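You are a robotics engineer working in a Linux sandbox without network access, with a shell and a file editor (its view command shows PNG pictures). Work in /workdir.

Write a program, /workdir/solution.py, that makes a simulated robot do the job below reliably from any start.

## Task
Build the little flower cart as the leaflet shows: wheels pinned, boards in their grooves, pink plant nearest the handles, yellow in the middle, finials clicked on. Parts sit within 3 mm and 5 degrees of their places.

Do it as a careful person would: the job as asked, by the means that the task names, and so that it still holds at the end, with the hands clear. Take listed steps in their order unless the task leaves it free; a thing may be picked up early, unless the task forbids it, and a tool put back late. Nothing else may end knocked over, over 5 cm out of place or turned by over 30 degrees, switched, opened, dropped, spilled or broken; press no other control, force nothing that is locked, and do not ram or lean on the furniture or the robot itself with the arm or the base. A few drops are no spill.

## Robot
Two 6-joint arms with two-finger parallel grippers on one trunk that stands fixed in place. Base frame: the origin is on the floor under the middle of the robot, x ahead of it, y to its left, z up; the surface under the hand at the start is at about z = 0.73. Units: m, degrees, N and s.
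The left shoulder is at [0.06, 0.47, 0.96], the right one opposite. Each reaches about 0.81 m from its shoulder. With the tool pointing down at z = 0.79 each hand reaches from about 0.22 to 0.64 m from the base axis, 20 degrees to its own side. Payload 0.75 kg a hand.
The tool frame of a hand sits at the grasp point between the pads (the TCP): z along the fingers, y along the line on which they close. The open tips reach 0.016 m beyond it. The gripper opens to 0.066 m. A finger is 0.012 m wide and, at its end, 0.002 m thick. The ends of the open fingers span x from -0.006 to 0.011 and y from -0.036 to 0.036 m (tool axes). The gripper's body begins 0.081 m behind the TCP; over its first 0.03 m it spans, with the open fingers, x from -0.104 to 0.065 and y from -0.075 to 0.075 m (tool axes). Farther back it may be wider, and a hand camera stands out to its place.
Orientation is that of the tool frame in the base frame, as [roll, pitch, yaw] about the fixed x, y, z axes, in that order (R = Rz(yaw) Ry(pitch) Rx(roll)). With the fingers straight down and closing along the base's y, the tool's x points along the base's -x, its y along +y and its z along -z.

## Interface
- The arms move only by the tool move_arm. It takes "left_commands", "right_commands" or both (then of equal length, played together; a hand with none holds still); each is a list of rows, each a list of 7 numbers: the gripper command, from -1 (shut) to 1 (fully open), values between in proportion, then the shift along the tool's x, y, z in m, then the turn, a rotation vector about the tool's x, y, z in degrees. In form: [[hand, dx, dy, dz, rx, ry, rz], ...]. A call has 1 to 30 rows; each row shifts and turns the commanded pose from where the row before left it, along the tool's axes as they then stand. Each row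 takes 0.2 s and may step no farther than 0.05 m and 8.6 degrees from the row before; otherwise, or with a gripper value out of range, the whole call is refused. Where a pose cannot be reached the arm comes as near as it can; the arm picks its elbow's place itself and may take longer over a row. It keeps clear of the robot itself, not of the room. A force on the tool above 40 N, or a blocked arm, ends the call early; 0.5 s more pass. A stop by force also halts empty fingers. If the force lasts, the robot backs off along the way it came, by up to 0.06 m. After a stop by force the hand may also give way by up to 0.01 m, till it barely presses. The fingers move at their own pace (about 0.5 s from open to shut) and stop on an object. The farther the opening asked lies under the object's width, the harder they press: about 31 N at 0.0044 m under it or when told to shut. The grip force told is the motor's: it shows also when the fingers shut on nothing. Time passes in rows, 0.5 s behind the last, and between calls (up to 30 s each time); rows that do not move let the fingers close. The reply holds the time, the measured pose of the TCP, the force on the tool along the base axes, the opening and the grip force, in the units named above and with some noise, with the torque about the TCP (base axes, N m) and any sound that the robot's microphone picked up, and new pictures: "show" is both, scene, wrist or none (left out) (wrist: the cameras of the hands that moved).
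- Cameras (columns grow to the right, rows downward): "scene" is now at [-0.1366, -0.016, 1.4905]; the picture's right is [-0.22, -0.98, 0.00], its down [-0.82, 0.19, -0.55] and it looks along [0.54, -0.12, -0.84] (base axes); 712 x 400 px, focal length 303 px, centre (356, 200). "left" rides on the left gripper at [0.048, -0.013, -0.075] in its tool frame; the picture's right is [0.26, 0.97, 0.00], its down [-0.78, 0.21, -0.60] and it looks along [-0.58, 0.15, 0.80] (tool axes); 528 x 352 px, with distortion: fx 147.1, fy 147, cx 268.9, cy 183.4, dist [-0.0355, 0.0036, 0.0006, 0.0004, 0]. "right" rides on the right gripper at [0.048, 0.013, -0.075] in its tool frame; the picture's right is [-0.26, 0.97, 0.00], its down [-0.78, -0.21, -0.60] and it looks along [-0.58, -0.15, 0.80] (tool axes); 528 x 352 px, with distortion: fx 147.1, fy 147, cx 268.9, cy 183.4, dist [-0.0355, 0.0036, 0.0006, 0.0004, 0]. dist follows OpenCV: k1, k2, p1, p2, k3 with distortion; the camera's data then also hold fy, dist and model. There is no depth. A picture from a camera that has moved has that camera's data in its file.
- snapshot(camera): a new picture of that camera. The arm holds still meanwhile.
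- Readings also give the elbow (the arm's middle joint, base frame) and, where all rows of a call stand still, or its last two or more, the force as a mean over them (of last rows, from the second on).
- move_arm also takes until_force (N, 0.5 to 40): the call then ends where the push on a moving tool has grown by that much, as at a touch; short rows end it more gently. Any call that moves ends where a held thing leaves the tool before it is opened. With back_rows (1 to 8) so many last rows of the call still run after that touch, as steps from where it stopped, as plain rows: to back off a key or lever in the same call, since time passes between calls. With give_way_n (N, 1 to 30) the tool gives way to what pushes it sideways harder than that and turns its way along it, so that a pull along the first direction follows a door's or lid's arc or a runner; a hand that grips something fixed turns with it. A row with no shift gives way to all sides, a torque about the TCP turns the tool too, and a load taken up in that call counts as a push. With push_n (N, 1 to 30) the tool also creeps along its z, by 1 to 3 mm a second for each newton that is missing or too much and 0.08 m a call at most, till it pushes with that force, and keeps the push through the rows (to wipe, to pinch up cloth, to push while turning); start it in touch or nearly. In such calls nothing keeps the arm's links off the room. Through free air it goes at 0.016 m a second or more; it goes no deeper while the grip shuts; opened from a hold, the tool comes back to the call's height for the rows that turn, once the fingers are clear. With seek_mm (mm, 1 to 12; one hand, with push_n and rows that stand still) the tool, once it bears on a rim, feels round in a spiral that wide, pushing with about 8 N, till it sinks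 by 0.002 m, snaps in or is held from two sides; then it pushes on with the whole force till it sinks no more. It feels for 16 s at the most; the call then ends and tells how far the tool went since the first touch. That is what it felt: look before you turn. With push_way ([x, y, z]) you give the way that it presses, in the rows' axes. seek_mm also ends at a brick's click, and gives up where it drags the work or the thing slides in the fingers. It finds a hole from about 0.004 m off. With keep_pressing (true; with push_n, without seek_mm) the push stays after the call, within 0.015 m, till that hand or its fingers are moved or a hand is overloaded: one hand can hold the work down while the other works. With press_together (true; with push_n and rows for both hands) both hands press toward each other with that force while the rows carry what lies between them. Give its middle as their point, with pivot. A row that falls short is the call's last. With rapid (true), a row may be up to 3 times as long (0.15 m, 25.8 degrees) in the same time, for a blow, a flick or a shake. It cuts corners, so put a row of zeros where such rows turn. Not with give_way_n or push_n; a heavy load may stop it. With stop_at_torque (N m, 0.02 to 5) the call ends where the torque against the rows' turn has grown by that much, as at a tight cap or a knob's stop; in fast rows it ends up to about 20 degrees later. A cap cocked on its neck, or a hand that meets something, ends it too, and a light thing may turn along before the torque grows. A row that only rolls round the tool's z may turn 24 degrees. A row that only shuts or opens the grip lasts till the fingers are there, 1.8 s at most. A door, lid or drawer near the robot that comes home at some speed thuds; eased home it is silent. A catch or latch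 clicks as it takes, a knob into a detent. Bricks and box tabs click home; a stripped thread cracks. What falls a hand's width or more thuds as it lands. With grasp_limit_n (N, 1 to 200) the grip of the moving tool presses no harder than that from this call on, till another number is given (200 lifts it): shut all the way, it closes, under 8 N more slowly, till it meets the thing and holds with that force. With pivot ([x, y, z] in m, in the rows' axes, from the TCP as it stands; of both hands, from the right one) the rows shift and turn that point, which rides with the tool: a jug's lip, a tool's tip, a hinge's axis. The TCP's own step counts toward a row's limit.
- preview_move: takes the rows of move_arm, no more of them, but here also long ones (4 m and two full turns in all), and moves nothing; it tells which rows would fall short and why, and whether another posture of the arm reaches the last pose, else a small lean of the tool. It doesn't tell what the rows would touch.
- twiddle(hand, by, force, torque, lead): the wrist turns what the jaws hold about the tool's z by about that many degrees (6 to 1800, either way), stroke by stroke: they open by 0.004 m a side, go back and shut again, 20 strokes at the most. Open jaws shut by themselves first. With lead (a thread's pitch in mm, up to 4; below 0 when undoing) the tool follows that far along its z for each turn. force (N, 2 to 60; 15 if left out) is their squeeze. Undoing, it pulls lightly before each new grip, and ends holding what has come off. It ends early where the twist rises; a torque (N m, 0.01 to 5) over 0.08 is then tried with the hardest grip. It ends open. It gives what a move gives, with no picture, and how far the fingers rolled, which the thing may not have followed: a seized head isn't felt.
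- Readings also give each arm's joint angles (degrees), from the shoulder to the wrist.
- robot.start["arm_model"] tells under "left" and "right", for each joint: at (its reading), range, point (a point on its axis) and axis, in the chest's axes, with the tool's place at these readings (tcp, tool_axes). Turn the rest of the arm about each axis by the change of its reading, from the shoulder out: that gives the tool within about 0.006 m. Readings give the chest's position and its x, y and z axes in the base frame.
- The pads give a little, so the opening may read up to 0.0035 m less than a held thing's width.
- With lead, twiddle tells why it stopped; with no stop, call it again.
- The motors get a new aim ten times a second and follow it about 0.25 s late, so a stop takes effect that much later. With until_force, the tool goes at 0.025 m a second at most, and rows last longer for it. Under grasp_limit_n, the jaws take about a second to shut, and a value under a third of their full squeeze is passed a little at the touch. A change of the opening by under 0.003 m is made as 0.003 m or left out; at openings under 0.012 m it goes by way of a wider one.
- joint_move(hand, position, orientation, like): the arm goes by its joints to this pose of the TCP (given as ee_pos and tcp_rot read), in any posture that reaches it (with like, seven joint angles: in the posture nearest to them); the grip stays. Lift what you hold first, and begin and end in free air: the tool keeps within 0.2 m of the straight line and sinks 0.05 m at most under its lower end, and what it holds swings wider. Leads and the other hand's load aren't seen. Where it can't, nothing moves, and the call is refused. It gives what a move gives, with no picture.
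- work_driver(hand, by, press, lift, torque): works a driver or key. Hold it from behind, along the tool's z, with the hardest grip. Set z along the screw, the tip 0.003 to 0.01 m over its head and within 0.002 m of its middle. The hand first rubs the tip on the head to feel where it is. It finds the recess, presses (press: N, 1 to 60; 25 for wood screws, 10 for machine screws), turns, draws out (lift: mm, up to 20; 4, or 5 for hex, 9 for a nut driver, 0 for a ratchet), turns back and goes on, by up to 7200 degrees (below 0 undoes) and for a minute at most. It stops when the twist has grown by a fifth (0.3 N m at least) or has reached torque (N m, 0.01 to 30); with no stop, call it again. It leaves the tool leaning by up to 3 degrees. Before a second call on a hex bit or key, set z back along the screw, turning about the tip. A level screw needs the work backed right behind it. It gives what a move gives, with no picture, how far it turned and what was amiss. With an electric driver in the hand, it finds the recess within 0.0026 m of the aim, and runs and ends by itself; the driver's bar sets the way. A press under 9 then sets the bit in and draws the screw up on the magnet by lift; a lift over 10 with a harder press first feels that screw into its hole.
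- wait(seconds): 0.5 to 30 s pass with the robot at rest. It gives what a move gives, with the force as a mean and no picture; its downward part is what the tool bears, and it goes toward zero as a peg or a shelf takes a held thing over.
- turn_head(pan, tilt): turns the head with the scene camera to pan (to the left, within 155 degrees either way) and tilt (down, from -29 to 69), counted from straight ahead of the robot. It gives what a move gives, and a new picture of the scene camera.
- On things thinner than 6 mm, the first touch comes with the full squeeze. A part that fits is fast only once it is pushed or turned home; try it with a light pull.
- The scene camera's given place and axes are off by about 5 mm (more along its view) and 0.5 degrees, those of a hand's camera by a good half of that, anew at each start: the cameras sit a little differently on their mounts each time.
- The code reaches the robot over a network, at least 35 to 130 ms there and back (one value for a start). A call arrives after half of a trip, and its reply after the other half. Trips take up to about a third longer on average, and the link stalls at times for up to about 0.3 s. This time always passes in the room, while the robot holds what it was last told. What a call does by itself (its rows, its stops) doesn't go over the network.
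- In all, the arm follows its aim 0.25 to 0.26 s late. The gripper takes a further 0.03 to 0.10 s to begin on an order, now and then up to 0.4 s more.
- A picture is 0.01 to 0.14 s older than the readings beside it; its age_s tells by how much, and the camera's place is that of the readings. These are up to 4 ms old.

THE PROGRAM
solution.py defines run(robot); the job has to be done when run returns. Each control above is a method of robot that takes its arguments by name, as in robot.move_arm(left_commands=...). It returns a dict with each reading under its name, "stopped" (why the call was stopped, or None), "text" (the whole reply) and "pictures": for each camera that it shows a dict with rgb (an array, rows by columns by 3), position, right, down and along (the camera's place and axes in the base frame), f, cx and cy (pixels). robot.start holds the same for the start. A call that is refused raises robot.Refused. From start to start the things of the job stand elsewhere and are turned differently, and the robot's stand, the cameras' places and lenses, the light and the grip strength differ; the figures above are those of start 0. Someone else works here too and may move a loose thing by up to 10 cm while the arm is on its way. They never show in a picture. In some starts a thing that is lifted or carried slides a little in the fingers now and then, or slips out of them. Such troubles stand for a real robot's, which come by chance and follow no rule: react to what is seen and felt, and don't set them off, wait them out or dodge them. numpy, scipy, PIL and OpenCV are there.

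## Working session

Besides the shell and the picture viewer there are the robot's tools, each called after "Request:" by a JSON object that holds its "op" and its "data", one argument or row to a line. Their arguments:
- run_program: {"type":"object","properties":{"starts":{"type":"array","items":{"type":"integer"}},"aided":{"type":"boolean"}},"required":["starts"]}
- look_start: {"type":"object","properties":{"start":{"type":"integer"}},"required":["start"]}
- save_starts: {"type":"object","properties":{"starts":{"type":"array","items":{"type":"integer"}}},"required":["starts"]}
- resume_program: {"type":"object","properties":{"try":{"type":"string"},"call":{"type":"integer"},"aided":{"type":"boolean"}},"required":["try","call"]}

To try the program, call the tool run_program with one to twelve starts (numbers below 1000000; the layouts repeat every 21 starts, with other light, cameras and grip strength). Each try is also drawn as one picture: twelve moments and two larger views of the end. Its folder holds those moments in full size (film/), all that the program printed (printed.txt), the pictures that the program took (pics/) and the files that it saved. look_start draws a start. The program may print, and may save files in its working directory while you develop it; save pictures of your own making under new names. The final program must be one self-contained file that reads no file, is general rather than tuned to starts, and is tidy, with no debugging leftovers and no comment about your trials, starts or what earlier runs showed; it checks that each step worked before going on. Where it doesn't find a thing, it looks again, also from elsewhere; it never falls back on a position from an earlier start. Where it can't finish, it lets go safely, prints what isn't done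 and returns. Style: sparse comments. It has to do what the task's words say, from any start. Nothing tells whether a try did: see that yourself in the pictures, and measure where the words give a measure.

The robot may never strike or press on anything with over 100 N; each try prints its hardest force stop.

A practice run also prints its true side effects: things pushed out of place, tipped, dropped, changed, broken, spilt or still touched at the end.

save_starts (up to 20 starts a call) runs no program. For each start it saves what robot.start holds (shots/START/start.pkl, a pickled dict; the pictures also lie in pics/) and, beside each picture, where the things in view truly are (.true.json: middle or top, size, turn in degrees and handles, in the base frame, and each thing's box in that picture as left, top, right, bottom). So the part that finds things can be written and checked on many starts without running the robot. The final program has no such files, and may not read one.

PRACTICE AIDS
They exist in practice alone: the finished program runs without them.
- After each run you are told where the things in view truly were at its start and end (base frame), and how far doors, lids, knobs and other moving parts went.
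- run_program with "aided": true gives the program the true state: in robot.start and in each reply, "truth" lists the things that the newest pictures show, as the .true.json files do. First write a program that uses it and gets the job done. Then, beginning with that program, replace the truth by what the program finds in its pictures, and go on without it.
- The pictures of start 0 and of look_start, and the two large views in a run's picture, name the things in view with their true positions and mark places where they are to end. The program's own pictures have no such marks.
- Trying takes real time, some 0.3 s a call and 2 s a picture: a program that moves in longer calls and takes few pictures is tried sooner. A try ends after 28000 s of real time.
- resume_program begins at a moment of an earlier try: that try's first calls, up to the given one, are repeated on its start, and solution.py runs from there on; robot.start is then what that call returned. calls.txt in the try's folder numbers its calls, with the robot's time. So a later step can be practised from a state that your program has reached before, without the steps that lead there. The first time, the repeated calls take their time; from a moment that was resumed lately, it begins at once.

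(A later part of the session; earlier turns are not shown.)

```bash
cd /workdir && cp solution_run048.py solution.py; python dev/sm.py 049; awk '/STEP 5/,0' runs/049_start125/log.txt | cut -c1-220 | head -120
```

```text
049_start124  |0@0??? |1@68 purp:r0.6 chas:l0.1
   REC@139 left arm: stopped (left hand): SLIP ::
   TRU@147 cart chassis [390.,70.,777.] 10.0 :: chas:l0.4 |2@220 whee:r0.2w... |3@299 whee:r0.5w.... |4@386 linc:r3.1 linc:r4.6w.. linc:r0.7wt... |5@630 whee:r0.6 linc:r7.8w....(5.5) |6@758
049_start125  |0@0????? |1@80 pink:r0.5 chas:l0.1 |2@177 whee:r0.2... |3@240 whee:r0.5w... |4@315 linc:r0.4
   REC@326 the linch pin is not where it was ::???
   TRU@340 linch pin [461.,-111.,736.] 168.0 ::? linc:r0.5 linc:r4.8w.. linc:r0.7w.. |5@555 linc:r2.2
   STO@566 stopped (right hand): the force on the tool passed its limit at 42 N (the readin ::
   REC@566 right arm: stopped (right hand): the force on the tool passed its limit at 42 N  ::
   TRU@580 column sleeve [554.,-434.,757.] -89.0 :: linc:r5.4
   REC@603 missed the linch pin ::???
   TRU@617 column sleeve [585.,-445.,757.] 158.0 ::?????????? whee:r0.7 linc:r11.4 linc:r5.7
   REC@774 the linch pin is not where it was :: linc:r4.6w..(1.3) |6@864
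#555 894s STEP 5 cpu 244
  @556 scene: (wheel 0.68) (board 0.67) (canopy 0.61) (chassi 0.48) (pink 0.62) (yellow 0.39) (purple 0.47) (finial 0.17) (finial 0.17) (linch 0.00)
#556 894s TAKE linch pin right cost 2.2 g21 skew 0 [555.1 -421.2 735.7 | 55.9 90.0 0.0] tilt 2 2
#566 940s STOP stopped (right hand): the force on the tool passed its limit at 42 N (the readings are from after the stop); the commanded pose is now the measured one
  @562 right: f0.92 wheelR 0.89/21~0.5 boardR 0.85/13~0.6 chassi 0.78/99~0.5 yellow 0.86/16~0.5 !wheel 0.40/34~0.5 wheel 0.66/16~0.5 side 0.52/7~0.6 ; {no 0.00>0.21} !linch 0.00/22~0.1 ; (linch 0.81)
#566 940s RECOVER right arm: stopped (right hand): the force on the tool passed its limit at 42 N (the readings are from after the stop); the commanded pose is now the measured one
  @574 scene: (wheel 0.72) (board 0.67) (canopy 0.61) (chassi 0.65) (pink 0.62) (yellow 0.49) (purple 0.49) (finial 0.16) (finial 0.18) (linch 0.39)
#580 965s TRUTH column sleeve [554.,-434.,757.] -89.0
  @575 scene: (wheel 0.72) (board 0.67) (canopy 0.61) (chassi 0.65) (pink 0.61) (yellow 0.49) (purple 0.50) (finial 0.19) (finial 0.17) (linch 0.39)
#580 965s find linch pin [567.6 -417.3 735.7 | 71.0 90.0 0.0]
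  @580 right: f0.94 wheelR 0.92/77~0.4 boardR 0.86/23~0.5 chassi 0.73/110~0.6 pink 0.87/13~0.7 yellow 0.88/34~0.6 wheel 0.40/37~0.5 pole 0.93/75~0.5 wheel 0.61/14~0.6 ; <linch [0.8, 0.7]> !linch 0.21/30~0.3 ; (linch 0.75
#584 971s find linch pin [568.5 -433.1 746.5 | 180.0 0.0 0.0]
  @584 right: f0.95 wheelR 0.92/64~0.7 boardR 0.85/13~1.6 chassi 0.62/98~1.1 pink 0.83/23~0.8 yellow 0.89/30~0.8 wheel 0.46/31~0.9 pole 0.86/48~0.6 wheel 0.70/12~1.0 ; !linch 0.21/30~0.1 ; (linch 0.73) <linch [1.1, 1.2]>
#584 971s TAKE linch pin right cost 5.4 g27 skew 0 [568.5 -433.1 746.5 | 180.0 0.0 0.0] tilt 58 32
  @590 right: f0.94 wheelR 0.85/66~0.5 pole 1.00/23~0.5 ; {no 0.00>0.12} !linch 0.00/31~0.0 ; (linch 0.82)
#597 1013s gap 0.0
  @594 right: f0.86 wheelR 0.88/40~0.3 ; {no 0.00>0.08} !linch 0.00/29~0.0 ; (linch 0.65)
#603 1018s RECOVER missed the linch pin
#610 1034s find linch pin False
  @610 scene: (wheel 0.72) (board 0.67) (canopy 0.61) (chassi 0.65) (pink 0.62) (yellow 0.49) (purple 0.50) (finial 0.18) (finial 0.17) (linch -0.17)
#611 1034s find linch pin False
  @611 scene: (wheel 0.72) (board 0.67) (canopy 0.60) (chassi 0.65) (pink 0.61) (yellow 0.49) (purple 0.49) (finial 0.18) (finial 0.16)
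#612 1034s find linch pin False
#617 1049s TRUTH column sleeve [585.,-445.,757.] 158.0
  @612 scene: (wheel 0.72) (board 0.67) (canopy 0.61) (chassi 0.65) (pink 0.62) (yellow 0.49) (purple 0.50) (finial 0.18) (finial 0.16)
  @617 right: f0.99 wheelR 0.93/208~0.2 boardR 0.83/14~1.0 canopy 0.44/11~0.3 chassi 0.87/253~0.5 purple 0.78/32~0.2 wheel 0.44/86~0.4 pole 0.96/33~0.3 ; (linch -0.29)
  @622 right: f0.89 wheelR 0.87/168~0.6 pink 0.83/44~1.0 yellow 0.70/49~0.8 purple 0.95/11~0.8 pole 0.65/90~0.6 ; (linch -0.42)
#622 1062s SITS linch pin False
  @627 right: f1.00 wheelR 0.93/205~0.9 boardR 0.90/18~1.8 chassi 0.85/190~1.1 wheel 0.46/90~0.9 pole 1.00/59~0.8 pole 0.96/33~0.9 ; (linch -0.36)
#627 1075s SITS linch pin False
#631 1088s find linch pin False
  @631 scene: (wheel 0.72) (board 0.67) (canopy 0.61) (chassi 0.66) (pink 0.62) (yellow 0.50) (purple 0.50) (finial 0.17) (finial 0.16)
#636 1100s find linch pin [608.1 -428.0 735.7 | 86.0 90.0 0.0]
  @636 right: f0.94 wheelR 0.96/106~0.5 boardR 0.87/26~1.0 canopy 0.88/112~1.0 chassi 0.74/128~0.6 yellow 0.90/22~0.5 !wheel 0.35/30~0.5 pole 0.97/60~0.5 wheel 0.51/10~0.5 side 0.85/7~0.9 ; !linch 0.18/20~0.4 ; (linch 0.
#641 1112s find linch pin False
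  @641 right: f0.90 <linch [0.3, 0.6]> !linch 0.08/30~0.1 ; !linch 0.39/22~0.3 ; (linch 0.62) <linch [1.3, 0.7]> !linch 0.35/23~0.3 ;
#645 1121s find linch pin False
  @645 right: f0.99 wheelR 0.92/51~0.6 yellow 0.86/7~1.0 pole 0.97/42~0.4 ; <linch [0.9, 0.9]> !linch 0.23/29~0.2 ; <linch [0.4, 0.5]> !linch 0.06/22~0.2 ; !linch 0.11/29~0.2 ;
#649 1131s find linch pin False
  @649 right: f0.97 wheelR 0.85/54~1.4 yellow 0.83/19~1.7 purple 0.65/58~1.6 ; !linch 0.19/19~0.2 ; (linch 0.55) linch 0.57/12~0.5 ; (linch 0.75) !linch 0.33/18~1.8 ; (linch 0.62)
#654 1143s find linch pin [616.3 -437.6 735.7 | 150.0 90.0 0.0]
  @654 right: f0.90 wheelR 0.92/85~0.4 boardR 0.89/34~0.5 canopy 0.89/54~0.6 chassi 0.73/128~0.4 pink 0.92/13~0.4 yellow 0.92/36~0.4 purple 0.67/44~0.5 wheel 0.54/28~0.4 wheel 0.63/8~0.4 pole 1.00/45~0.3 side 0.94/6~0.5 
#658 1153s find linch pin False
  @658 right: f0.99 wheelR 0.97/47~0.2 pole 0.85/15~0.2 ; <linch [1.0, 0.7, 0.5]> !linch 0.19/29~0.0 ; (linch 0.63) <linch [0.7, 0.9]> !linch 0.12/30~0.1 ; (linch 0.68) !linch 0.16/27~0.2 ; (linch 0.60)
#662 1161s find linch pin False
  @662 right: f0.94 purple 0.81/41~1.0 ; <linch [1.0, 1.2, 0.3]> !linch 0.28/23~0.5 ; !linch 0.09/27~0.1 ; (linch 0.76) <linch [1.2, 1.2]> !linch 0.31/24~0.4 ;
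#666 1168s find linch pin [598.2 -431.4 746.5 | 180.0 0.0 0.0]
  @666 right: f0.97 wheelR 0.81/57~0.7 pole 0.88/44~0.6 ; !linch 0.39/19~0.8 ; !linch 0.36/19~0.1 ; (linch 0.89)
#670 1174s find linch pin False
  @670 right: f0.94 purple 1.00/8~0.6 ; <linch [0.4, 0.5]> !linch 0.17/29~0.2 ; (linch 0.67) <linch [0.7, 0.6]> !linch 0.32/18~0.4 ; (linch 0.67) !linch 0.17/23~0.2 ; (linch 0.64)
#674 1181s find linch pin False
  @674 right: f0.92 wheelR 0.95/70~0.4 pink 0.87/14~0.5 yellow 0.79/52~0.4 pole 0.96/33~0.4 ; !linch 0.39/18~0.5 ; (linch 0.55) !linch 0.22/22~0.6 ; (linch 0.82)
#679 1194s find linch pin [594.4 -440.6 735.7 | 23.0 90.0 0.0]
  @679 right: f0.93 wheelR 0.97/180~0.4 canopy 0.97/177~0.9 chassi 0.90/44~0.7 yellow 0.45/29~0.2 pole 0.95/74~0.5 pole 0.94/26~0.5 ; <linch [0.7, 0.8]> !linch 0.35/14~1.0 ; (linch 0.85)
#683 1204s find linch pin False
  @683 right: f1.00 wheelR 0.96/29~0.7 ; !linch 0.10/30~0.3 ; (linch 0.76) !linch 0.18/21~0.1 ; (linch 0.73) <linch [0.7, 1.2, 1.1]> !linch 0.22/22~0.2 ;
#687 1210s find linch pin False
  @687 right: f0.97 wheelR 0.94/21~0.5 pole 0.86/44~0.4 ; !linch 0.21/21~0.2 ; !linch 0.30/21~0.5 ; !linch 0.13/27~0.2 ; (linch 0.70)
#692 1224s find linch pin [698.3 -153.7 735.7 | 0.1 90.0 -179.7]
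  @692 right: f0.97 wheelR 0.93/189~0.7 chassi 0.83/36~0.7 yellow 0.91/18~0.8 purple 0.88/24~0.9 !wheel 0.11/50~0.6 pole 0.91/71~0.7 pole 0.81/23~0.7 ; <linch [6.5, 6.5]> linch 1.00/28~0.1 ; (linch 0.76)
#697 1232s find linch pin [698.1 -153.5 735.7 | 179.8 90.0 -1.0]
  @697 right: f0.88 wheelR 0.81/120~0.2 boardR 0.64/32~1.0 canopy 0.98/357~1.0 side 0.59/13~1.0 tail 0.73/15~1.1 ; <linch [3.1, 3.0]> linch 0.79/19~0.1 ; (linch 0.75)
#697 1232s TAKE wheel rack right cost 0.7 g406 skew 0 [594.9 -237.2 730.0 | 0.0 -0.0 -90.7] tilt 0 0
  @704 right: f0.99 wheelR 0.84/241~0.2 canopy 0.99/201~1.0 chassi 0.57/12~0.6 ; (wheel 0.85)
  @709 right: f0.97 wheelR 0.83/209~0.3 canopy 0.99/201~0.4 chassi 0.43/6~0.1 ; (wheel 0.84)
  @732 right: f1.00 wheelR 0.86/227~4.4 boardR 0.97/11~0.6 canopy 0.98/149~0.5 yellow 0.75/73~0.2 ;
#732 1285s TAKE linch pin right cost 11.4 g41 skew 0 [698.1 -153.5 735.7 | 179.8 90.0 -1.0] tilt 37 37
  @738 right: f0.93 wheelR 0.81/90~0.3 canopy 0.92/215~0.6 ; linch 0.89/30~0.5 ; (linch 0.71)
#745 1335s gap 17.3
  @742 right: f0.92 wheelR 0.76/67~0.1 canopy 0.89/129~0.5 ; linch 0.89/30~0.1 ; (linch 0.74)
  @754 right: pink 0.85/93~1.6 yellow 0.92/27~1.7 ; {no 0.15>0.16} !linch 0.15/30~0.1 ;
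  @769 right: f0.95 pink 0.84/98~0.4 yellow 0.98/54~0.4 ; {no 0.22>0.21} !linch 0.22/31~1.1 ;
#769 1366s TAKE linch pin right cost 5.7 g0 skew 0 [279.3 -320.4 735.7 | 80.0 -90.0 0.0] tilt 26 64
  @774 right: f0.80 pink 0.87/75~0.6 yellow 0.67/9~0.8 purple 0.95/102~0.7 ; {no 0.17>0.17} !linch 0.17/29~1.7 ; (linch 0.17)
#774 1374s RECOVER the linch pin is not where it was
  @780 scene: (wheel 0.73) (board 0.67) (canopy 0.60) (chassi 0.65) (pink 0.61) (yellow 0.49) (purple 0.50) (finial 0.18) (finial 0.17) (linch 0.04)
  @781 scene: (wheel 0.73) (board 0.67) (canopy 0.60) (chassi 0.65) (pink 0.61) (yellow 0.49) (purple 0.50) (finial 0.19) (finial 0.15) (linch 0.04)
#785 1396s find linch pin [274.1 -321.5 735.7 | -179.8 90.0 120.2]
  @785 right: f0.87 wheelR 1.00/7~1.0 pink 0.75/38~0.9 yellow 0.97/39~1.0 ; <linch [3.6, 3.7]> linch 0.87/28~0.6 ; (linch 0.70)
#785 1396s TAKE linch pin right cost 4.6 g1 skew 0 [274.1 -321.5 735.7 | -179.8 90.0 120.2] tilt 34 56
  @790 right: f0.97 pink 0.84/97~1.0 yellow 0.98/57~0.8 ; linch 0.94/30~0.5 ; (linch 0.65)
#798 1413s gap 10.5
  @795 right: f1.00 pink 0.85/96~0.2 yellow 0.91/23~0.3 ; linch 0.88/29~0.2 ; (linch 0.66)
#810 1443s watch 2 121
  @807 right: boardR 0.94/46~2.6 canopy 0.98/152~1.9 chassi 0.86/284~1.4 !wheel 0.27/194~1.0 !wheel 0.39/7~1.5 side 0.72/9~2.6 side 0.78/11~2.5 tail 0.90/8~2.5 ; {no 0.53>0.79} linch 0.53/29~0.8 ;
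  @812 right: {no 0.57>0.57} chassi 0.90/271~0.1 !wheel 0.22/191~0.1 wheel 0.45/9~0.2 ; linch 0.67/30~0.1 ;
  @814 left: chassi 0.79/462~0.8 !wheel 0.30/148~0.7 wheel 0.49/17~1.0 ; {no 0.58>0.71} linch 0.58/21~0.2 ;
#814 1446s measure [[-1.3,0.8,12.7]] doubt 0.89
  @818 right: {no 0.56>0.55} chassi 0.85/258~0.2 !wheel 0.23/181~0.2 !wheel 0.02/6~0.2 ; {no 0.49>0.48} linch 0.49/27~0.0 ;
  @820 left: chassi 0.79/467~0.1 !wheel 0.35/138~0.2 wheel 0.56/16~0.2 ; {no 0.47>0.63} linch 0.47/22~0.1 ;
#820 1451s measure [[-0.3,-0.1,3.1]] doubt 0.75
  @842 right: {no 0.49>0.49} chassi 0.83/210~0.6 !wheel 0.17/163~0.4 !wheel 0.17/7~0.5 ; {no 0.55>0.57} linch 0.55/22~0.1 ;
  @844 left: chassi 0.79/462~0.4 !wheel 0.31/133~0.3 wheel 0.53/14~0.5 ; {no 0.22>0.48} !linch 0.22/19~0.1 ;
#844 1471s touch [[-0.1,0.3,-3.7]] 
  @849 right: {no 0.50>0.50} chassi 0.84/149~0.4 !wheel 0.26/164~0.6 !wheel 0.38/22~1.0 ; {no 0.34>0.52} !linch 0.34/15~0.0 ;
  @851 left: chassi 0.77/471~0.4 !wheel 0.27/123~0.3 wheel 0.70/13~0.5 ; {no 0.64>0.72} linch 0.64/13~0.1 ;
#851 1476s touch [[-0.2,0.4,-17.7]] 
  @859 right: f0.74 boardR 0.85/15~0.3 canopy 0.98/199~0.2 chassi 0.81/210~0.3 !wheel 0.20/135~0.2 ; {no 0.62>0.62} linch 0.62/17~0.0 ; (linch 0.82)
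  @861 left: f0.85 chassi 0.79/491~0.2 pink 0.91/12~0.0 !wheel 0.37/148~0.2 wheel 0.62/12~0.2 ; {no 0.47>0.48} linch 0.47/22~0.2 ; (linch 0.87)
#864 1498s RELEASED linch pin [[-0.2,0.4,1.3]] [39.9 80.8 44.9 | 0.2 0.1 -140.0]
#864 1498s STEP 6 cpu 403
```

View /workdir/runs/049_start125/film.png

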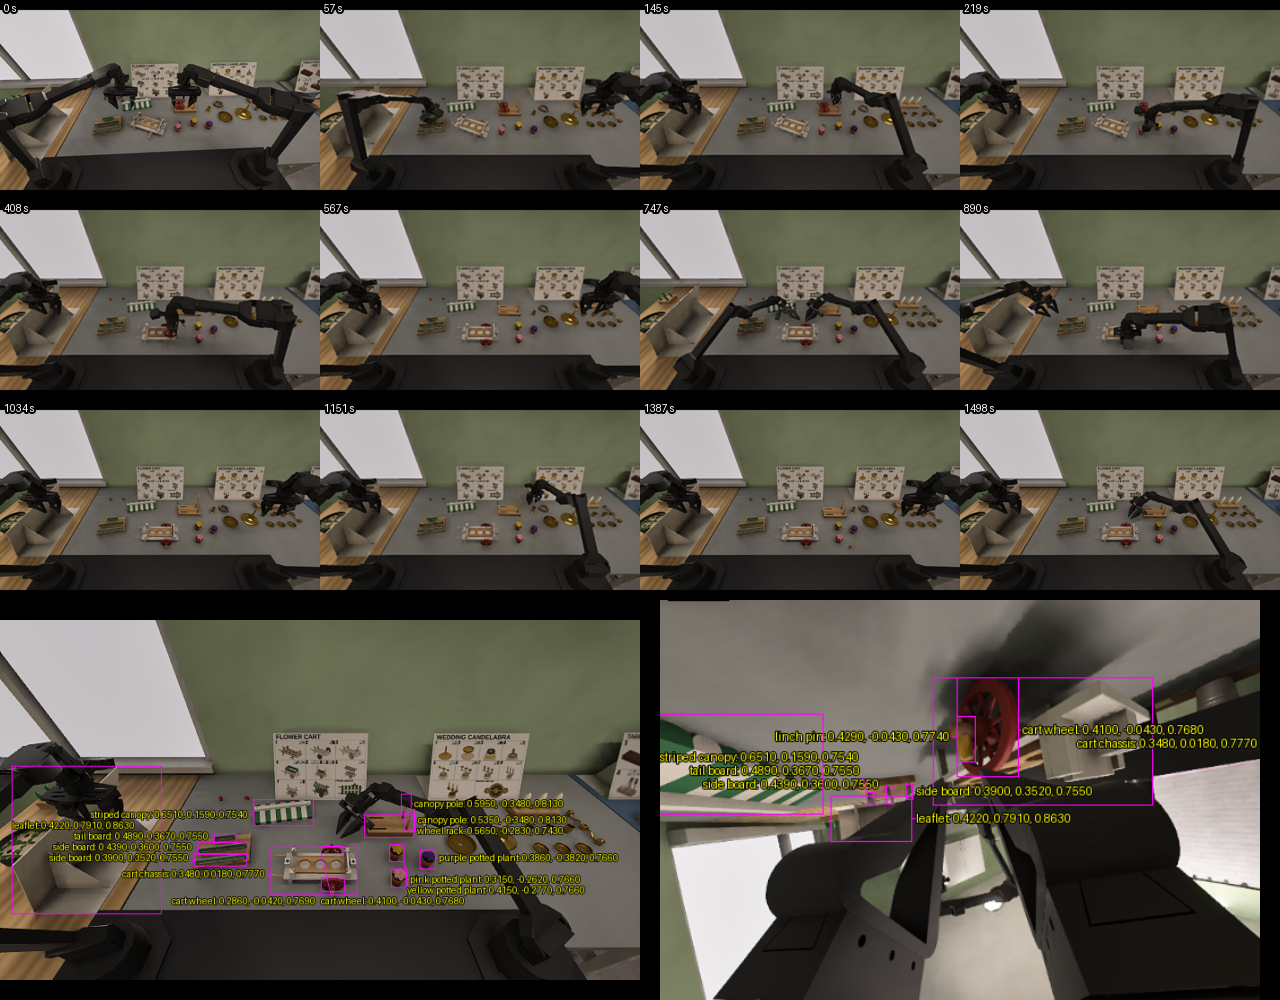

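```bash
cd /workdir && awk '/STEP 0/,/STEP 1 /' runs/049_start125/log.txt | cut -c1-330; sed -n '/^class Sight/,$p' dev/45_search.py | head -5; cat dev/45_search.py
```

```text
#0 0s STEP 0 cpu 0
#10 22s TRUTH side board [439.,360.,755.] -81.0
#10 22s TRUTH cart wheel [615.,-200.,782.] -90.0
#10 22s TRUTH canopy pole [615.,-310.,813.] -90.0
#10 22s find wheel rack [593.0 -245.3 730.0 | 0.0 -0.0 -89.8]
#10 22s find board rack [442.9 364.1 730.0 | 0.0 -0.0 -80.7]
#10 22s find canopy [656.3 162.1 730.0 | 0.0 0.0 99.5]
#10 22s find chassis [407.7 52.0 730.0 | 0.0 0.0 -112.7]
#10 22s find pink plant [380.1 -153.7 730.0 | -0.0 -0.0 0.0]
#10 22s find yellow plant [421.1 -277.8 730.0 | -0.0 -0.0 0.0]
#10 22s find purple plant [391.7 -383.1 730.0 | -0.0 -0.0 0.0]
#10 22s find finial [745.8 467.8 738.6 | -0.0 81.0 -156.4]
#10 22s find finial [749.2 345.4 738.6 | 0.0 81.0 -146.3]
#15 44s TRUTH linch pin [694.,-163.,736.] -90.0
  @10 scene: <wheel [31.9, 18.2]> wheelR 0.94/62~2.6 ; (wheel 0.73) <board [27.5, 21.3]> boardR 0.83/81~1.8 ; (board 0.67) canopy 0.93/297~2.9 ; (canopy 0.60) <chassi [42.4, 31.8]> chassi 0.84/201~1.3 ; (chassi 0.70) pink 0.86/15~1.0 ; (pink 0.63) yellow 0.88/16~1.2 ; (yellow 0.49) purple 0.91/15~1.1 ; (purple 0.50) finial 0.99/
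  @15 left: f0.91 wheelR 0.95/81~13.1 canopy 0.99/347~14.6 chassi 0.79/400~11.1 pink 0.91/11~15.3 yellow 0.93/16~16.1 purple 0.81/13~19.0 wheel 0.60/28~9.6 !pole 0.45/13~13.4 wheel 0.75/33~11.0 pole 0.68/14~14.1 ; (chassi 0.59) <chassi [90.6, 74.7]> chassi 0.77/401~0.5 ; (wheel 0.72) (canopy 0.86) (chassi 0.60) (pink 0.52) (yell
  @19 left: f1.00 boardR 0.62/210~1.7 canopy 0.98/179~2.4 !chassi 0.40/41~1.7 side 0.91/117~1.8 side 0.90/109~1.8 tail 0.55/42~1.8 ; (board 0.78) <board [91.0, 65.7]> boardR 0.63/204~0.1 side 0.91/118~0.2 side 0.91/115~0.1 tail 0.54/42~0.1 ; (board 0.78) (canopy 0.85) (side 0.58) (side 0.56) (tail 0.51)
#23 59s find board rack False
  @23 left: f0.96 !boardR 0.35/189~1.3 canopy 0.97/162~2.4 chassi 0.74/209~1.3 yellow 0.93/8~2.0 side 0.72/164~0.6 side 0.87/123~1.4 tail 0.91/79~1.5 ; <board [93.9, 57.7, 93.0, 57.8, 92.0, 58.4, 95.3, 57.7]> !boardR 0.47/163~16.0 ; (board 0.65) <board [62.9, 57.3]> !boardR 0.41/69~3.9 ; (board 0.60) <board [7.4, 9.6]> !boardR 0
  @30 right: f0.97 wheelR 0.95/31~15.5 canopy 0.98/169~20.9 chassi 0.77/498~15.2 pink 0.76/33~15.3 yellow 1.00/5~15.9 wheel 0.74/9~13.9 wheel 0.74/50~14.5 ; (chassi 0.67) <chassi [112.5, 81.9]> chassi 0.78/497~0.3 ; (wheel 0.69) (canopy 0.75) (chassi 0.66) (pink 0.65) (yellow 0.44) (wheel 0.56) (pole 0.00) (linch 0.00) (wheel 0.
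  @34 right: f0.91 wheelR 0.86/111~3.3 !chassi 0.80/3~4.6 pink 0.55/52~4.2 yellow 0.77/19~3.9 wheel 0.44/106~3.2 pole 0.68/85~3.1 wheel 0.71/73~3.1 pole 0.83/86~3.1 ; (wheel 0.79) <wheel [98.1, 16.3]> wheelR 0.87/111~0.1 !wheel 0.42/108~0.1 pole 0.70/85~0.0 wheel 0.73/72~0.0 pole 0.81/86~0.1 ; (wheel 0.79) (pink 0.59) (yellow 0.
  @38 right: f1.00 {no 0.65>0.70} wheelR 0.89/120~0.5 pink 0.83/39~1.1 purple 0.91/34~0.9 wheel 0.46/141~0.4 pole 0.55/94~0.5 wheel 0.55/86~0.5 ; (wheel 0.71) <wheel [82.5, 22.1]> wheelR 0.89/120~0.1 !wheel 0.46/141~0.1 pole 0.60/93~0.2 wheel 0.53/87~0.1 !pole 0.00/0~0.1 ; (wheel 0.71) (pink 0.72) (purple 0.58) (wheel 0.72) (pol
#42 109s find board rack [437.4 364.4 730.0 | 0.0 -0.0 -80.4]
#42 109s find linch pin [441.0 -182.2 735.7 | -29.6 90.0 0.0]
#42 109s find linch pin False
  @42 scene: (wheel 0.73) (canopy 0.61) (chassi 0.73) (pink 0.62) (yellow 0.49) (purple 0.49) (finial 0.18) (finial 0.16) <board [28.2, 21.6]> boardR 0.87/77~0.7 ; (board 0.67) linch 0.97/11~1.6 ; (linch 0.26)
  @46 left: f1.00 boardR 0.61/209~0.3 canopy 0.98/185~0.8 chassi 0.50/36~0.3 side 0.87/117~0.5 side 0.89/109~0.5 tail 0.58/39~0.4 ; (board 0.78) <board [84.5, 69.6]> boardR 0.62/209~0.0 side 0.87/117~0.1 side 0.89/109~0.1 tail 0.58/39~0.0 ;
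#49 129s find linch pin False
  @49 scene: (wheel 0.73) (board 0.67) (canopy 0.61) (chassi 0.73) (pink 0.63) (yellow 0.50) (purple 0.50) (finial 0.19) (finial 0.17) (linch 0.28)
  @54 right: f0.86 wheelR 0.96/112~0.5 yellow 0.72/73~0.9 purple 0.92/19~0.9 wheel 0.59/51~0.8 pole 0.62/91~0.5 wheel 0.59/85~0.6 pole 0.92/40~0.4 ; (linch -0.36)
#54 142s SITS linch pin False
  @58 right: f1.00 wheelR 0.94/109~0.7 pink 0.94/20~0.5 yellow 0.77/43~0.5 wheel 0.57/146~0.6 pole 0.86/79~0.6 wheel 0.90/54~0.7 pole 0.80/83~0.7 ; (linch -0.34)
#58 147s SITS linch pin False
#62 158s find linch pin False
  @62 scene: (wheel 0.73) (board 0.67) (canopy 0.61) (chassi 0.73) (pink 0.62) (yellow 0.49) (purple 0.49) (finial 0.17) (finial 0.18) (linch 0.26)
#67 172s find linch pin False
  @67 right: f1.00 wheelR 0.97/92~0.5 pink 0.82/43~0.7 yellow 0.84/46~0.6 wheel 0.50/112~0.6 pole 0.79/77~0.6 wheel 0.67/73~0.6 pole 0.91/83~0.5 ; linch 0.52/16~1.2 ; (linch 0.55)
#72 185s find linch pin [539.6 -414.8 735.7 | 45.0 90.0 0.0]
  @72 right: f0.93 wheelR 0.94/70~0.9 canopy 0.86/89~1.6 chassi 0.72/75~1.7 purple 1.00/17~1.7 wheel 0.75/12~1.0 pole 0.78/46~0.9 wheel 0.79/16~0.9 pole 0.70/45~0.8 ; !linch 0.12/15~0.3 ; (linch 0.84)
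#76 192s find linch pin [562.4 -418.7 735.7 | 49.0 90.0 0.0]
  @76 right: f0.94 wheelR 0.97/75~0.3 boardR 0.90/14~1.1 canopy 0.90/45~0.2 chassi 0.66/161~0.7 pink 0.87/24~0.5 yellow 0.85/34~0.2 wheel 0.82/18~0.1 pole 0.88/72~0.3 ; <linch [0.2, 0.4, 0.9]> !linch 0.23/28~0.2 ; (linch 0.70)
#80 196s find linch pin [560.9 -420.2 735.7 | 71.0 90.0 0.0]
  @80 right: f1.00 wheelR 0.98/81~0.1 boardR 0.98/14~0.1 chassi 0.65/159~0.1 pink 0.89/22~0.1 yellow 0.85/36~0.0 wheel 1.00/6~0.1 pole 0.85/39~0.1 pole 0.88/8~0.2 ; <linch [0.9, 0.6, 0.2]> !linch 0.18/30~0.2 ; (linch 0.71)
#80 196s STEP 1 cpu 33
class Sight:
    """A picture compared with the model of the world."""

    def __init__(self, world, camera, view):
        self.world, self.camera, self.view = world, camera, view


# ---------------------------------------------------------------- reading one picture

def unlike(seen, expected, shiny=False):
    """From 0 to 1, how little two log colours agree."""
    d = seen - expected
    light, tint = d.mean(-1), expected.std(-1) * 1.73
    hue = ((d * d).sum(-1) - 3 * light ** 2) / (0.06 + (0.15 + 0.12 * shiny) * tint) ** 2
    return 1 - np.exp(-0.5 * (hue + (light / (0.3 + 0.4 * shiny)) ** 2))


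def dimmed(colour):
    """A log colour in deep shade."""
    return np.log(0.4 * np.exp(colour) + 15)


def on_bench(points):
    return (abs(points[..., 0] - 0.52) < 0.36) & (abs(points[..., 1] - 0.07) < 0.58)


FALLEN, PROPPED = 40, 50  # the costs of ways to lie that come only of a fall


class Rest:
    """A way to lie on the table, the same again after `period` degrees, with the cost of putting a part down so."""

    def __init__(self, R, period, cost=0):
        self.R, self.period, self.cost = R, period, cost

    def poses(self, shape, step, level=0):
        height = TABLE + level - (shape.hull @ self.R.T)[:, 2].min()
        return [pose((0, 0, height), rz(yaw) @ self.R) for yaw in range(0, self.period, step)]


ROUND_ABOUT = np.array([rz(a)[:2, 0] for a in range(0, 360, 6)])


def lattice(xs, ys):
    return np.stack(np.meshgrid(xs, ys), -1).reshape(-1, 2)


class Sight:
    """A picture compared with the model of the world."""

    def __init__(self, world, camera, view):
        self.world, self.camera, self.view = world, camera, view
        self.found, self.amiss, self.moved = [], [], []

    def log(self):
        pixels = lattice(*(np.arange(5, n, 10) for n in self.view.size))
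        far, colour, _, _ = self.cast(pixels)
        bare = pixels[(colour == GREY) & on_bench(self.eye() + self.rays(pixels) * far[:, None])]
        return np.log(self.view.rgb * self.balance(bare) + 25).astype(np.float32)

    def balance(self, bare):
        """A smooth gain that turns the bare table grey."""
        def terms(pixels):
            u, v = ((pixels - bare.mean(0)) / self.view.size[0] * 4).T
            return np.c_[np.ones_like(u), np.tanh(u), np.tanh(v), np.tanh(u * u)]

        if len(bare) < 60:
            return self.camera.gain
        gains, A = np.log(COLOURS[GREY] / (self.view.sample(self.view.rgb, bare) + 1)), terms(bare)
        k = np.r_[[np.median(gains, 0)], np.zeros((3, 3))]
        self.camera.gain = np.exp(k[0])
        for _ in range(4):
            w = np.exp(-((gains - A @ k) ** 2).sum(1) / 0.06)
            k = np.linalg.solve((A.T * w) @ A + np.diag([1e-3, 1, 1, 1]) * (0.02 * w.sum() + 1), (A.T * w) @ gains)
        return np.exp(terms(lattice(*map(np.arange, self.view.size))) @ k).reshape(self.view.rgb.shape)

    def eye(self):
        return self.camera.pose()[:3, 3]

    def rays(self, pixels):
        return self.view.rays(pixels) @ self.camera.pose()[:3, :3].T

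    def cast(self, pixels, without=()):
        return cast(self.world.bodies(without), self.eye(), self.rays(pixels))

    def trace(self, *things):
        solids, camera = self.world.solids(), self.camera
        J = np.concatenate([node.jacobian() for node in (camera, *things)])
        rough = [sigmas(0.12, 0.06 + 0.003 / t.shape.radius) * (3 if isinstance(t.parent, Thing) else 1) for t in things]
        noise = np.diag(np.concatenate([sigmas(0.05, 0.04), *rough]) ** 2)
        riders = [i for i, t in enumerate(solids) if camera.parent and t.rides_on(camera.parent)]
        wanted, spread = list(map(solids.index, things)), J @ self.world.P @ J.T + noise
        fit = Fit(self.view, camera.pose(), self.world.bodies(), wanted, spread, riders)
        fit.J, fit.noise = J, noise
        return fit

    def fit(self, *things, doubting=()):
        """Fits the things' edges, corrects the world by them and returns those that were found.

        After a poor match it tries again, less sure of those in `doubting`.
        """
        fit = self.trace(*things).run()
        if doubting and fit.seen > 10 and fit.match < 0.66:
            kept = self.world.P.copy()
            for node in doubting:
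                node.unsettle()
            bold = self.trace(*things).run()
            if bold.good.any() and bold.match > fit.match + 0.05 + 2 / fit.seen and bold.score > 1.15 * fit.score + 2:
                fit = bold
            else:
                self.world.P = kept
        if fit.good.any():
            self.world.correct(fit.J, fit.noise, fit.y, fit.after)
        found = list(itertools.compress(things, fit.good))
        self.found += found
        self.amiss += [t for t, seen, match in zip(things, fit.edges.seen, fit.matches)
                       if seen > (55 if t.shape.radius > 0.09 else 15) and match < 0.2]
        return found

    def assume(self, thing, trust=1.0):
        """Takes the picture to show a thing where it is expected."""
        fit = self.trace(thing)
        self.world.correct(fit.J, fit.noise, fit.y, fit.foreseen(trust))

    def presence(self, thing):
        """From -1 (its place looks empty) to 1 (it looks as it should); 0 also if that cannot be seen."""
        points = put(inv(self.camera.pose()) @ thing.pose(), thing.shape.hull)
        if (points[:, 2] < 0.01).all():
            return 0.0
        uv = np.clip(self.view.project(points[points[:, 2] > 0.01]), 1, self.view.size - 2)
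        pixels = lattice(*np.linspace(uv.min(0), uv.max(0), 30).T)
        _, colour, normal, which = self.cast(pixels)
        k = which == self.world.solids().index(thing)
        if not k.any():
            return 0.0
        behind = self.cast(pixels[k], [thing])[1:3]
        there, gone, seen = shade(colour[k], normal[k]), shade(*behind), self.view.sample(self.log, pixels[k])
        tinted, shiny = np.ptp(seen, axis=1) > 0.3, colour[k] == BRASS
        plain = ((seen.mean(1) > np.log(60)) | tinted) & (colour[k] != behind[0])
        room = (unlike(there, gone) * plain).sum() + 4 * 900 / (np.ptp(uv, axis=0).prod() + 1)
        against = [np.minimum(unlike(seen, x, gloss), np.where(tinted, unlike(seen, dimmed(x), gloss), 1))
                   for x, gloss in ((gone, False), (there, shiny))]
        return ((against[0] - against[1]) * plain).sum() / room

    def around(self, thing):
        """The shares of a ring round a small thing that are hidden, and that show more of its colour."""
        middle = put(inv(self.camera.pose()) @ thing.pose(), thing.shape.centre)
        ring = middle + ROUND_ABOUT @ frame(middle)[:, :2].T * (thing.shape.radius + 0.004)
        pixels = self.view.project(ring)
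        _, colour, normal, _ = self.cast(pixels, [thing])
        hidden, seen, own = (colour == BLACK) | ~self.view.shows(ring), self.view.sample(self.log, pixels), thing.shape.colour[0]
        alike = unlike(seen, shade(own, 0.6 * EZ), own == BRASS) < unlike(seen, shade(colour, normal)) - 0.2
        return hidden.mean(), (alike & ~hidden).mean()


class Search:
    """Looks in a picture for what the known bodies do not explain."""

    def __init__(self, sight):
        self.view, self.log, self.eye, self.rays = sight.view, sight.log, sight.eye(), sight.rays
        size = tuple(int(n) for n in self.view.size)
        pixels = lattice(*(np.arange(0.5, n, 2) for n in size))
        far, colour, normal, which = sight.cast(pixels)
        printed = np.isin(which, [i for i, thing in enumerate(sight.world.solids()) if thing.shape is LEAFLET])
        bench = on_bench(self.eye + self.rays(pixels) * far[:, None]) & (colour != BLACK) & ~printed
        maps = far, bench, colour == GREY, shade(colour, normal)
        self.far, self.bench, self.bare, expected = (
            cv2.resize(x.reshape(size[1] // 2, size[0] // 2, -1).astype(np.float32), size, interpolation=cv2.INTER_NEAREST)
            for x in maps)
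        shadows = expected - 0.35, *(np.roll(expected, by, (0, 1)) for by in ((2, 0), (-2, 0), (0, 2), (0, -2)))
        self.odd = np.min([unlike(self.log, x) for x in (expected, *shadows)], 0)

    def at_height(self, pixel, z):
        ray = self.rays(pixel)
        return self.eye + ray * (z - self.eye[2]) / min(ray[2], -0.05)

    def strangers(self):
        """Boxes round whatever else stands on the table, each as tall as it could be."""
        odd = cv2.morphologyEx((self.odd * self.bench * self.bare > 0.5).astype(np.uint8), cv2.MORPH_OPEN, np.ones((4, 4)))
        count, labels = cv2.connectedComponents(odd)
        boxes = []
        for label in range(1, count):
            x, y, z = np.transpose([self.at_height(pixel, TABLE) for pixel in np.argwhere(labels == label)[::3, ::-1]]) / MM
            if min(np.ptp(x), np.ptp(y)) > 35:
                boxes.append(Shape([box(UNKNOWN, (x.min(), x.max()), (y.min(), y.max()), (z[0], z[0] + min(np.ptp(x), 120)))]))
        return boxes

    def seeds(self, colours, radius, count):
        """Pixels at the middle of unexplained patches of these colours and about this size."""
        off_colour = np.min([unlike(self.log, shade(c, 0.6 * EZ), c == BRASS) for c in colours], 0)
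        self.hued = np.maximum(self.odd - off_colour, 0).astype(np.float32)
        reach = self.view.f[0] * radius / np.percentile(self.far[self.bench > 0], 30)
        near, wide = (cv2.GaussianBlur(self.hued, (0, 0), max(1.0, reach / 3) * k) for k in (1, 2.5))
        blobs, seeds = (near - (1.5 if radius < 0.03 else 0.5) * wide) * self.bench, []
        while len(seeds) < count and blobs.max() > 0.01:
            v, u = np.unravel_index(blobs.argmax(), blobs.shape)
            seeds.append(np.array([u, v], float))
            cv2.circle(blobs, (int(u), int(v)), int(reach * 0.8) + 3, 0, -1)
        return seeds

    def rate(self, parts, T, pixel, span):
        """Slides a picture of the parts, turned and raised as by T, about a pixel. Returns the best (quality, pixel, pose)."""
        shape = parts[0][0]
        centre = put(T, shape.centre)
        middle = self.at_height(pixel, centre[2])
        size = min(self.view.f[0] * shape.radius / np.linalg.norm(middle - self.eye), 150)
        stride = max(size / 16, 0.7)
        grid = lattice(*[np.arange(-22, 23) * stride] * 2)
        placed = shifted(T, middle - centre)
        depth, colour, normal, which = cast([(s, placed @ U) for s, U in parts], self.eye, self.rays(pixel + grid))
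        mask = (which >= 0).reshape(45, 45).astype(np.uint8)
        gap, band = (2 * int(px / stride + 0.7) + 1 for px in (0.8 + size / 30, 2.8 + size / 7))
        ring = cv2.dilate(mask, np.ones((band, band))) > cv2.dilate(mask, np.ones((gap, gap)))
        inner, outer = (k[::len(k) // n + 1] for k, n in ((np.flatnonzero(mask), 250), (np.flatnonzero(ring), 100)))
        if not len(inner) or not len(outer):
            return -1.0, pixel, placed
        shifts = pixel + lattice(*[np.linspace(-1, 1, 11) * (span * size + 1)] * 2)
        at, sample = shifts[:, None] + grid[inner], self.view.sample
        shown = (sample(self.far, at) > depth[inner] - 0.01) & ((at > 0) & (at < self.view.size - 1)).all(-1)
        gain = sample(self.odd, at) - unlike(sample(self.log, at), shade(colour[inner], normal[inner]), colour[inner] == BRASS)
        quality = (gain * shown).sum(1) / np.maximum(shown.sum(1), 0.6 * len(inner))
        around = shifts[:, None] + grid[outer]
        quality -= (0.3 * sample(self.odd, around) + 0.4 * sample(self.hued, around)).mean(1) * ring.sum() / mask.sum()
        best = quality.argmax()
        return quality[best], shifts[best], shifted(T, self.at_height(shifts[best], centre[2]) - centre)

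    def find(self, parts, rests, near=None, least=0, supports=()):
        """Likely poses of the parts, as (quality, pose, rest), the best first. The first part carries the others.

        It lies on the table or on one of the supports (thing, height).
        """
        found, shape = [], parts[0][0]
        colours = {int(c) for part, _ in parts for c in part.colour} - {DARK, WHITE} or {WHITE}
        for seed in self.seeds(colours, shape.radius, 6 if shape.radius > 0.1 else 10):
            levels = [0] + [height for thing, height in supports
                            if thing.distance(self.at_height(seed, TABLE + height)) < shape.radius / 2]
            for level, rest in itertools.product(levels, rests):
                if near is not None and np.linalg.norm(self.at_height(seed, TABLE + level)[:2] - near[:2]) > 0.05 + shape.radius:
                    continue
                quality, pixel, T = max((self.rate(parts, T, seed, 0.5) for T in rest.poses(shape, 15, level)),
                                        key=lambda r: r[0])
                for step in (8, 4) if quality > -0.1 else ():
                    quality, pixel, T = max((self.rate(parts, pose(R=rz(yaw)) @ T, pixel, step / 50)
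                                             for yaw in (0, -step, step)), key=lambda r: r[0])
                if quality > least and on_bench(T[:3, 3]):
                    found.append((quality, T, rest))
        return sorted(found, key=lambda r: -r[0])
```

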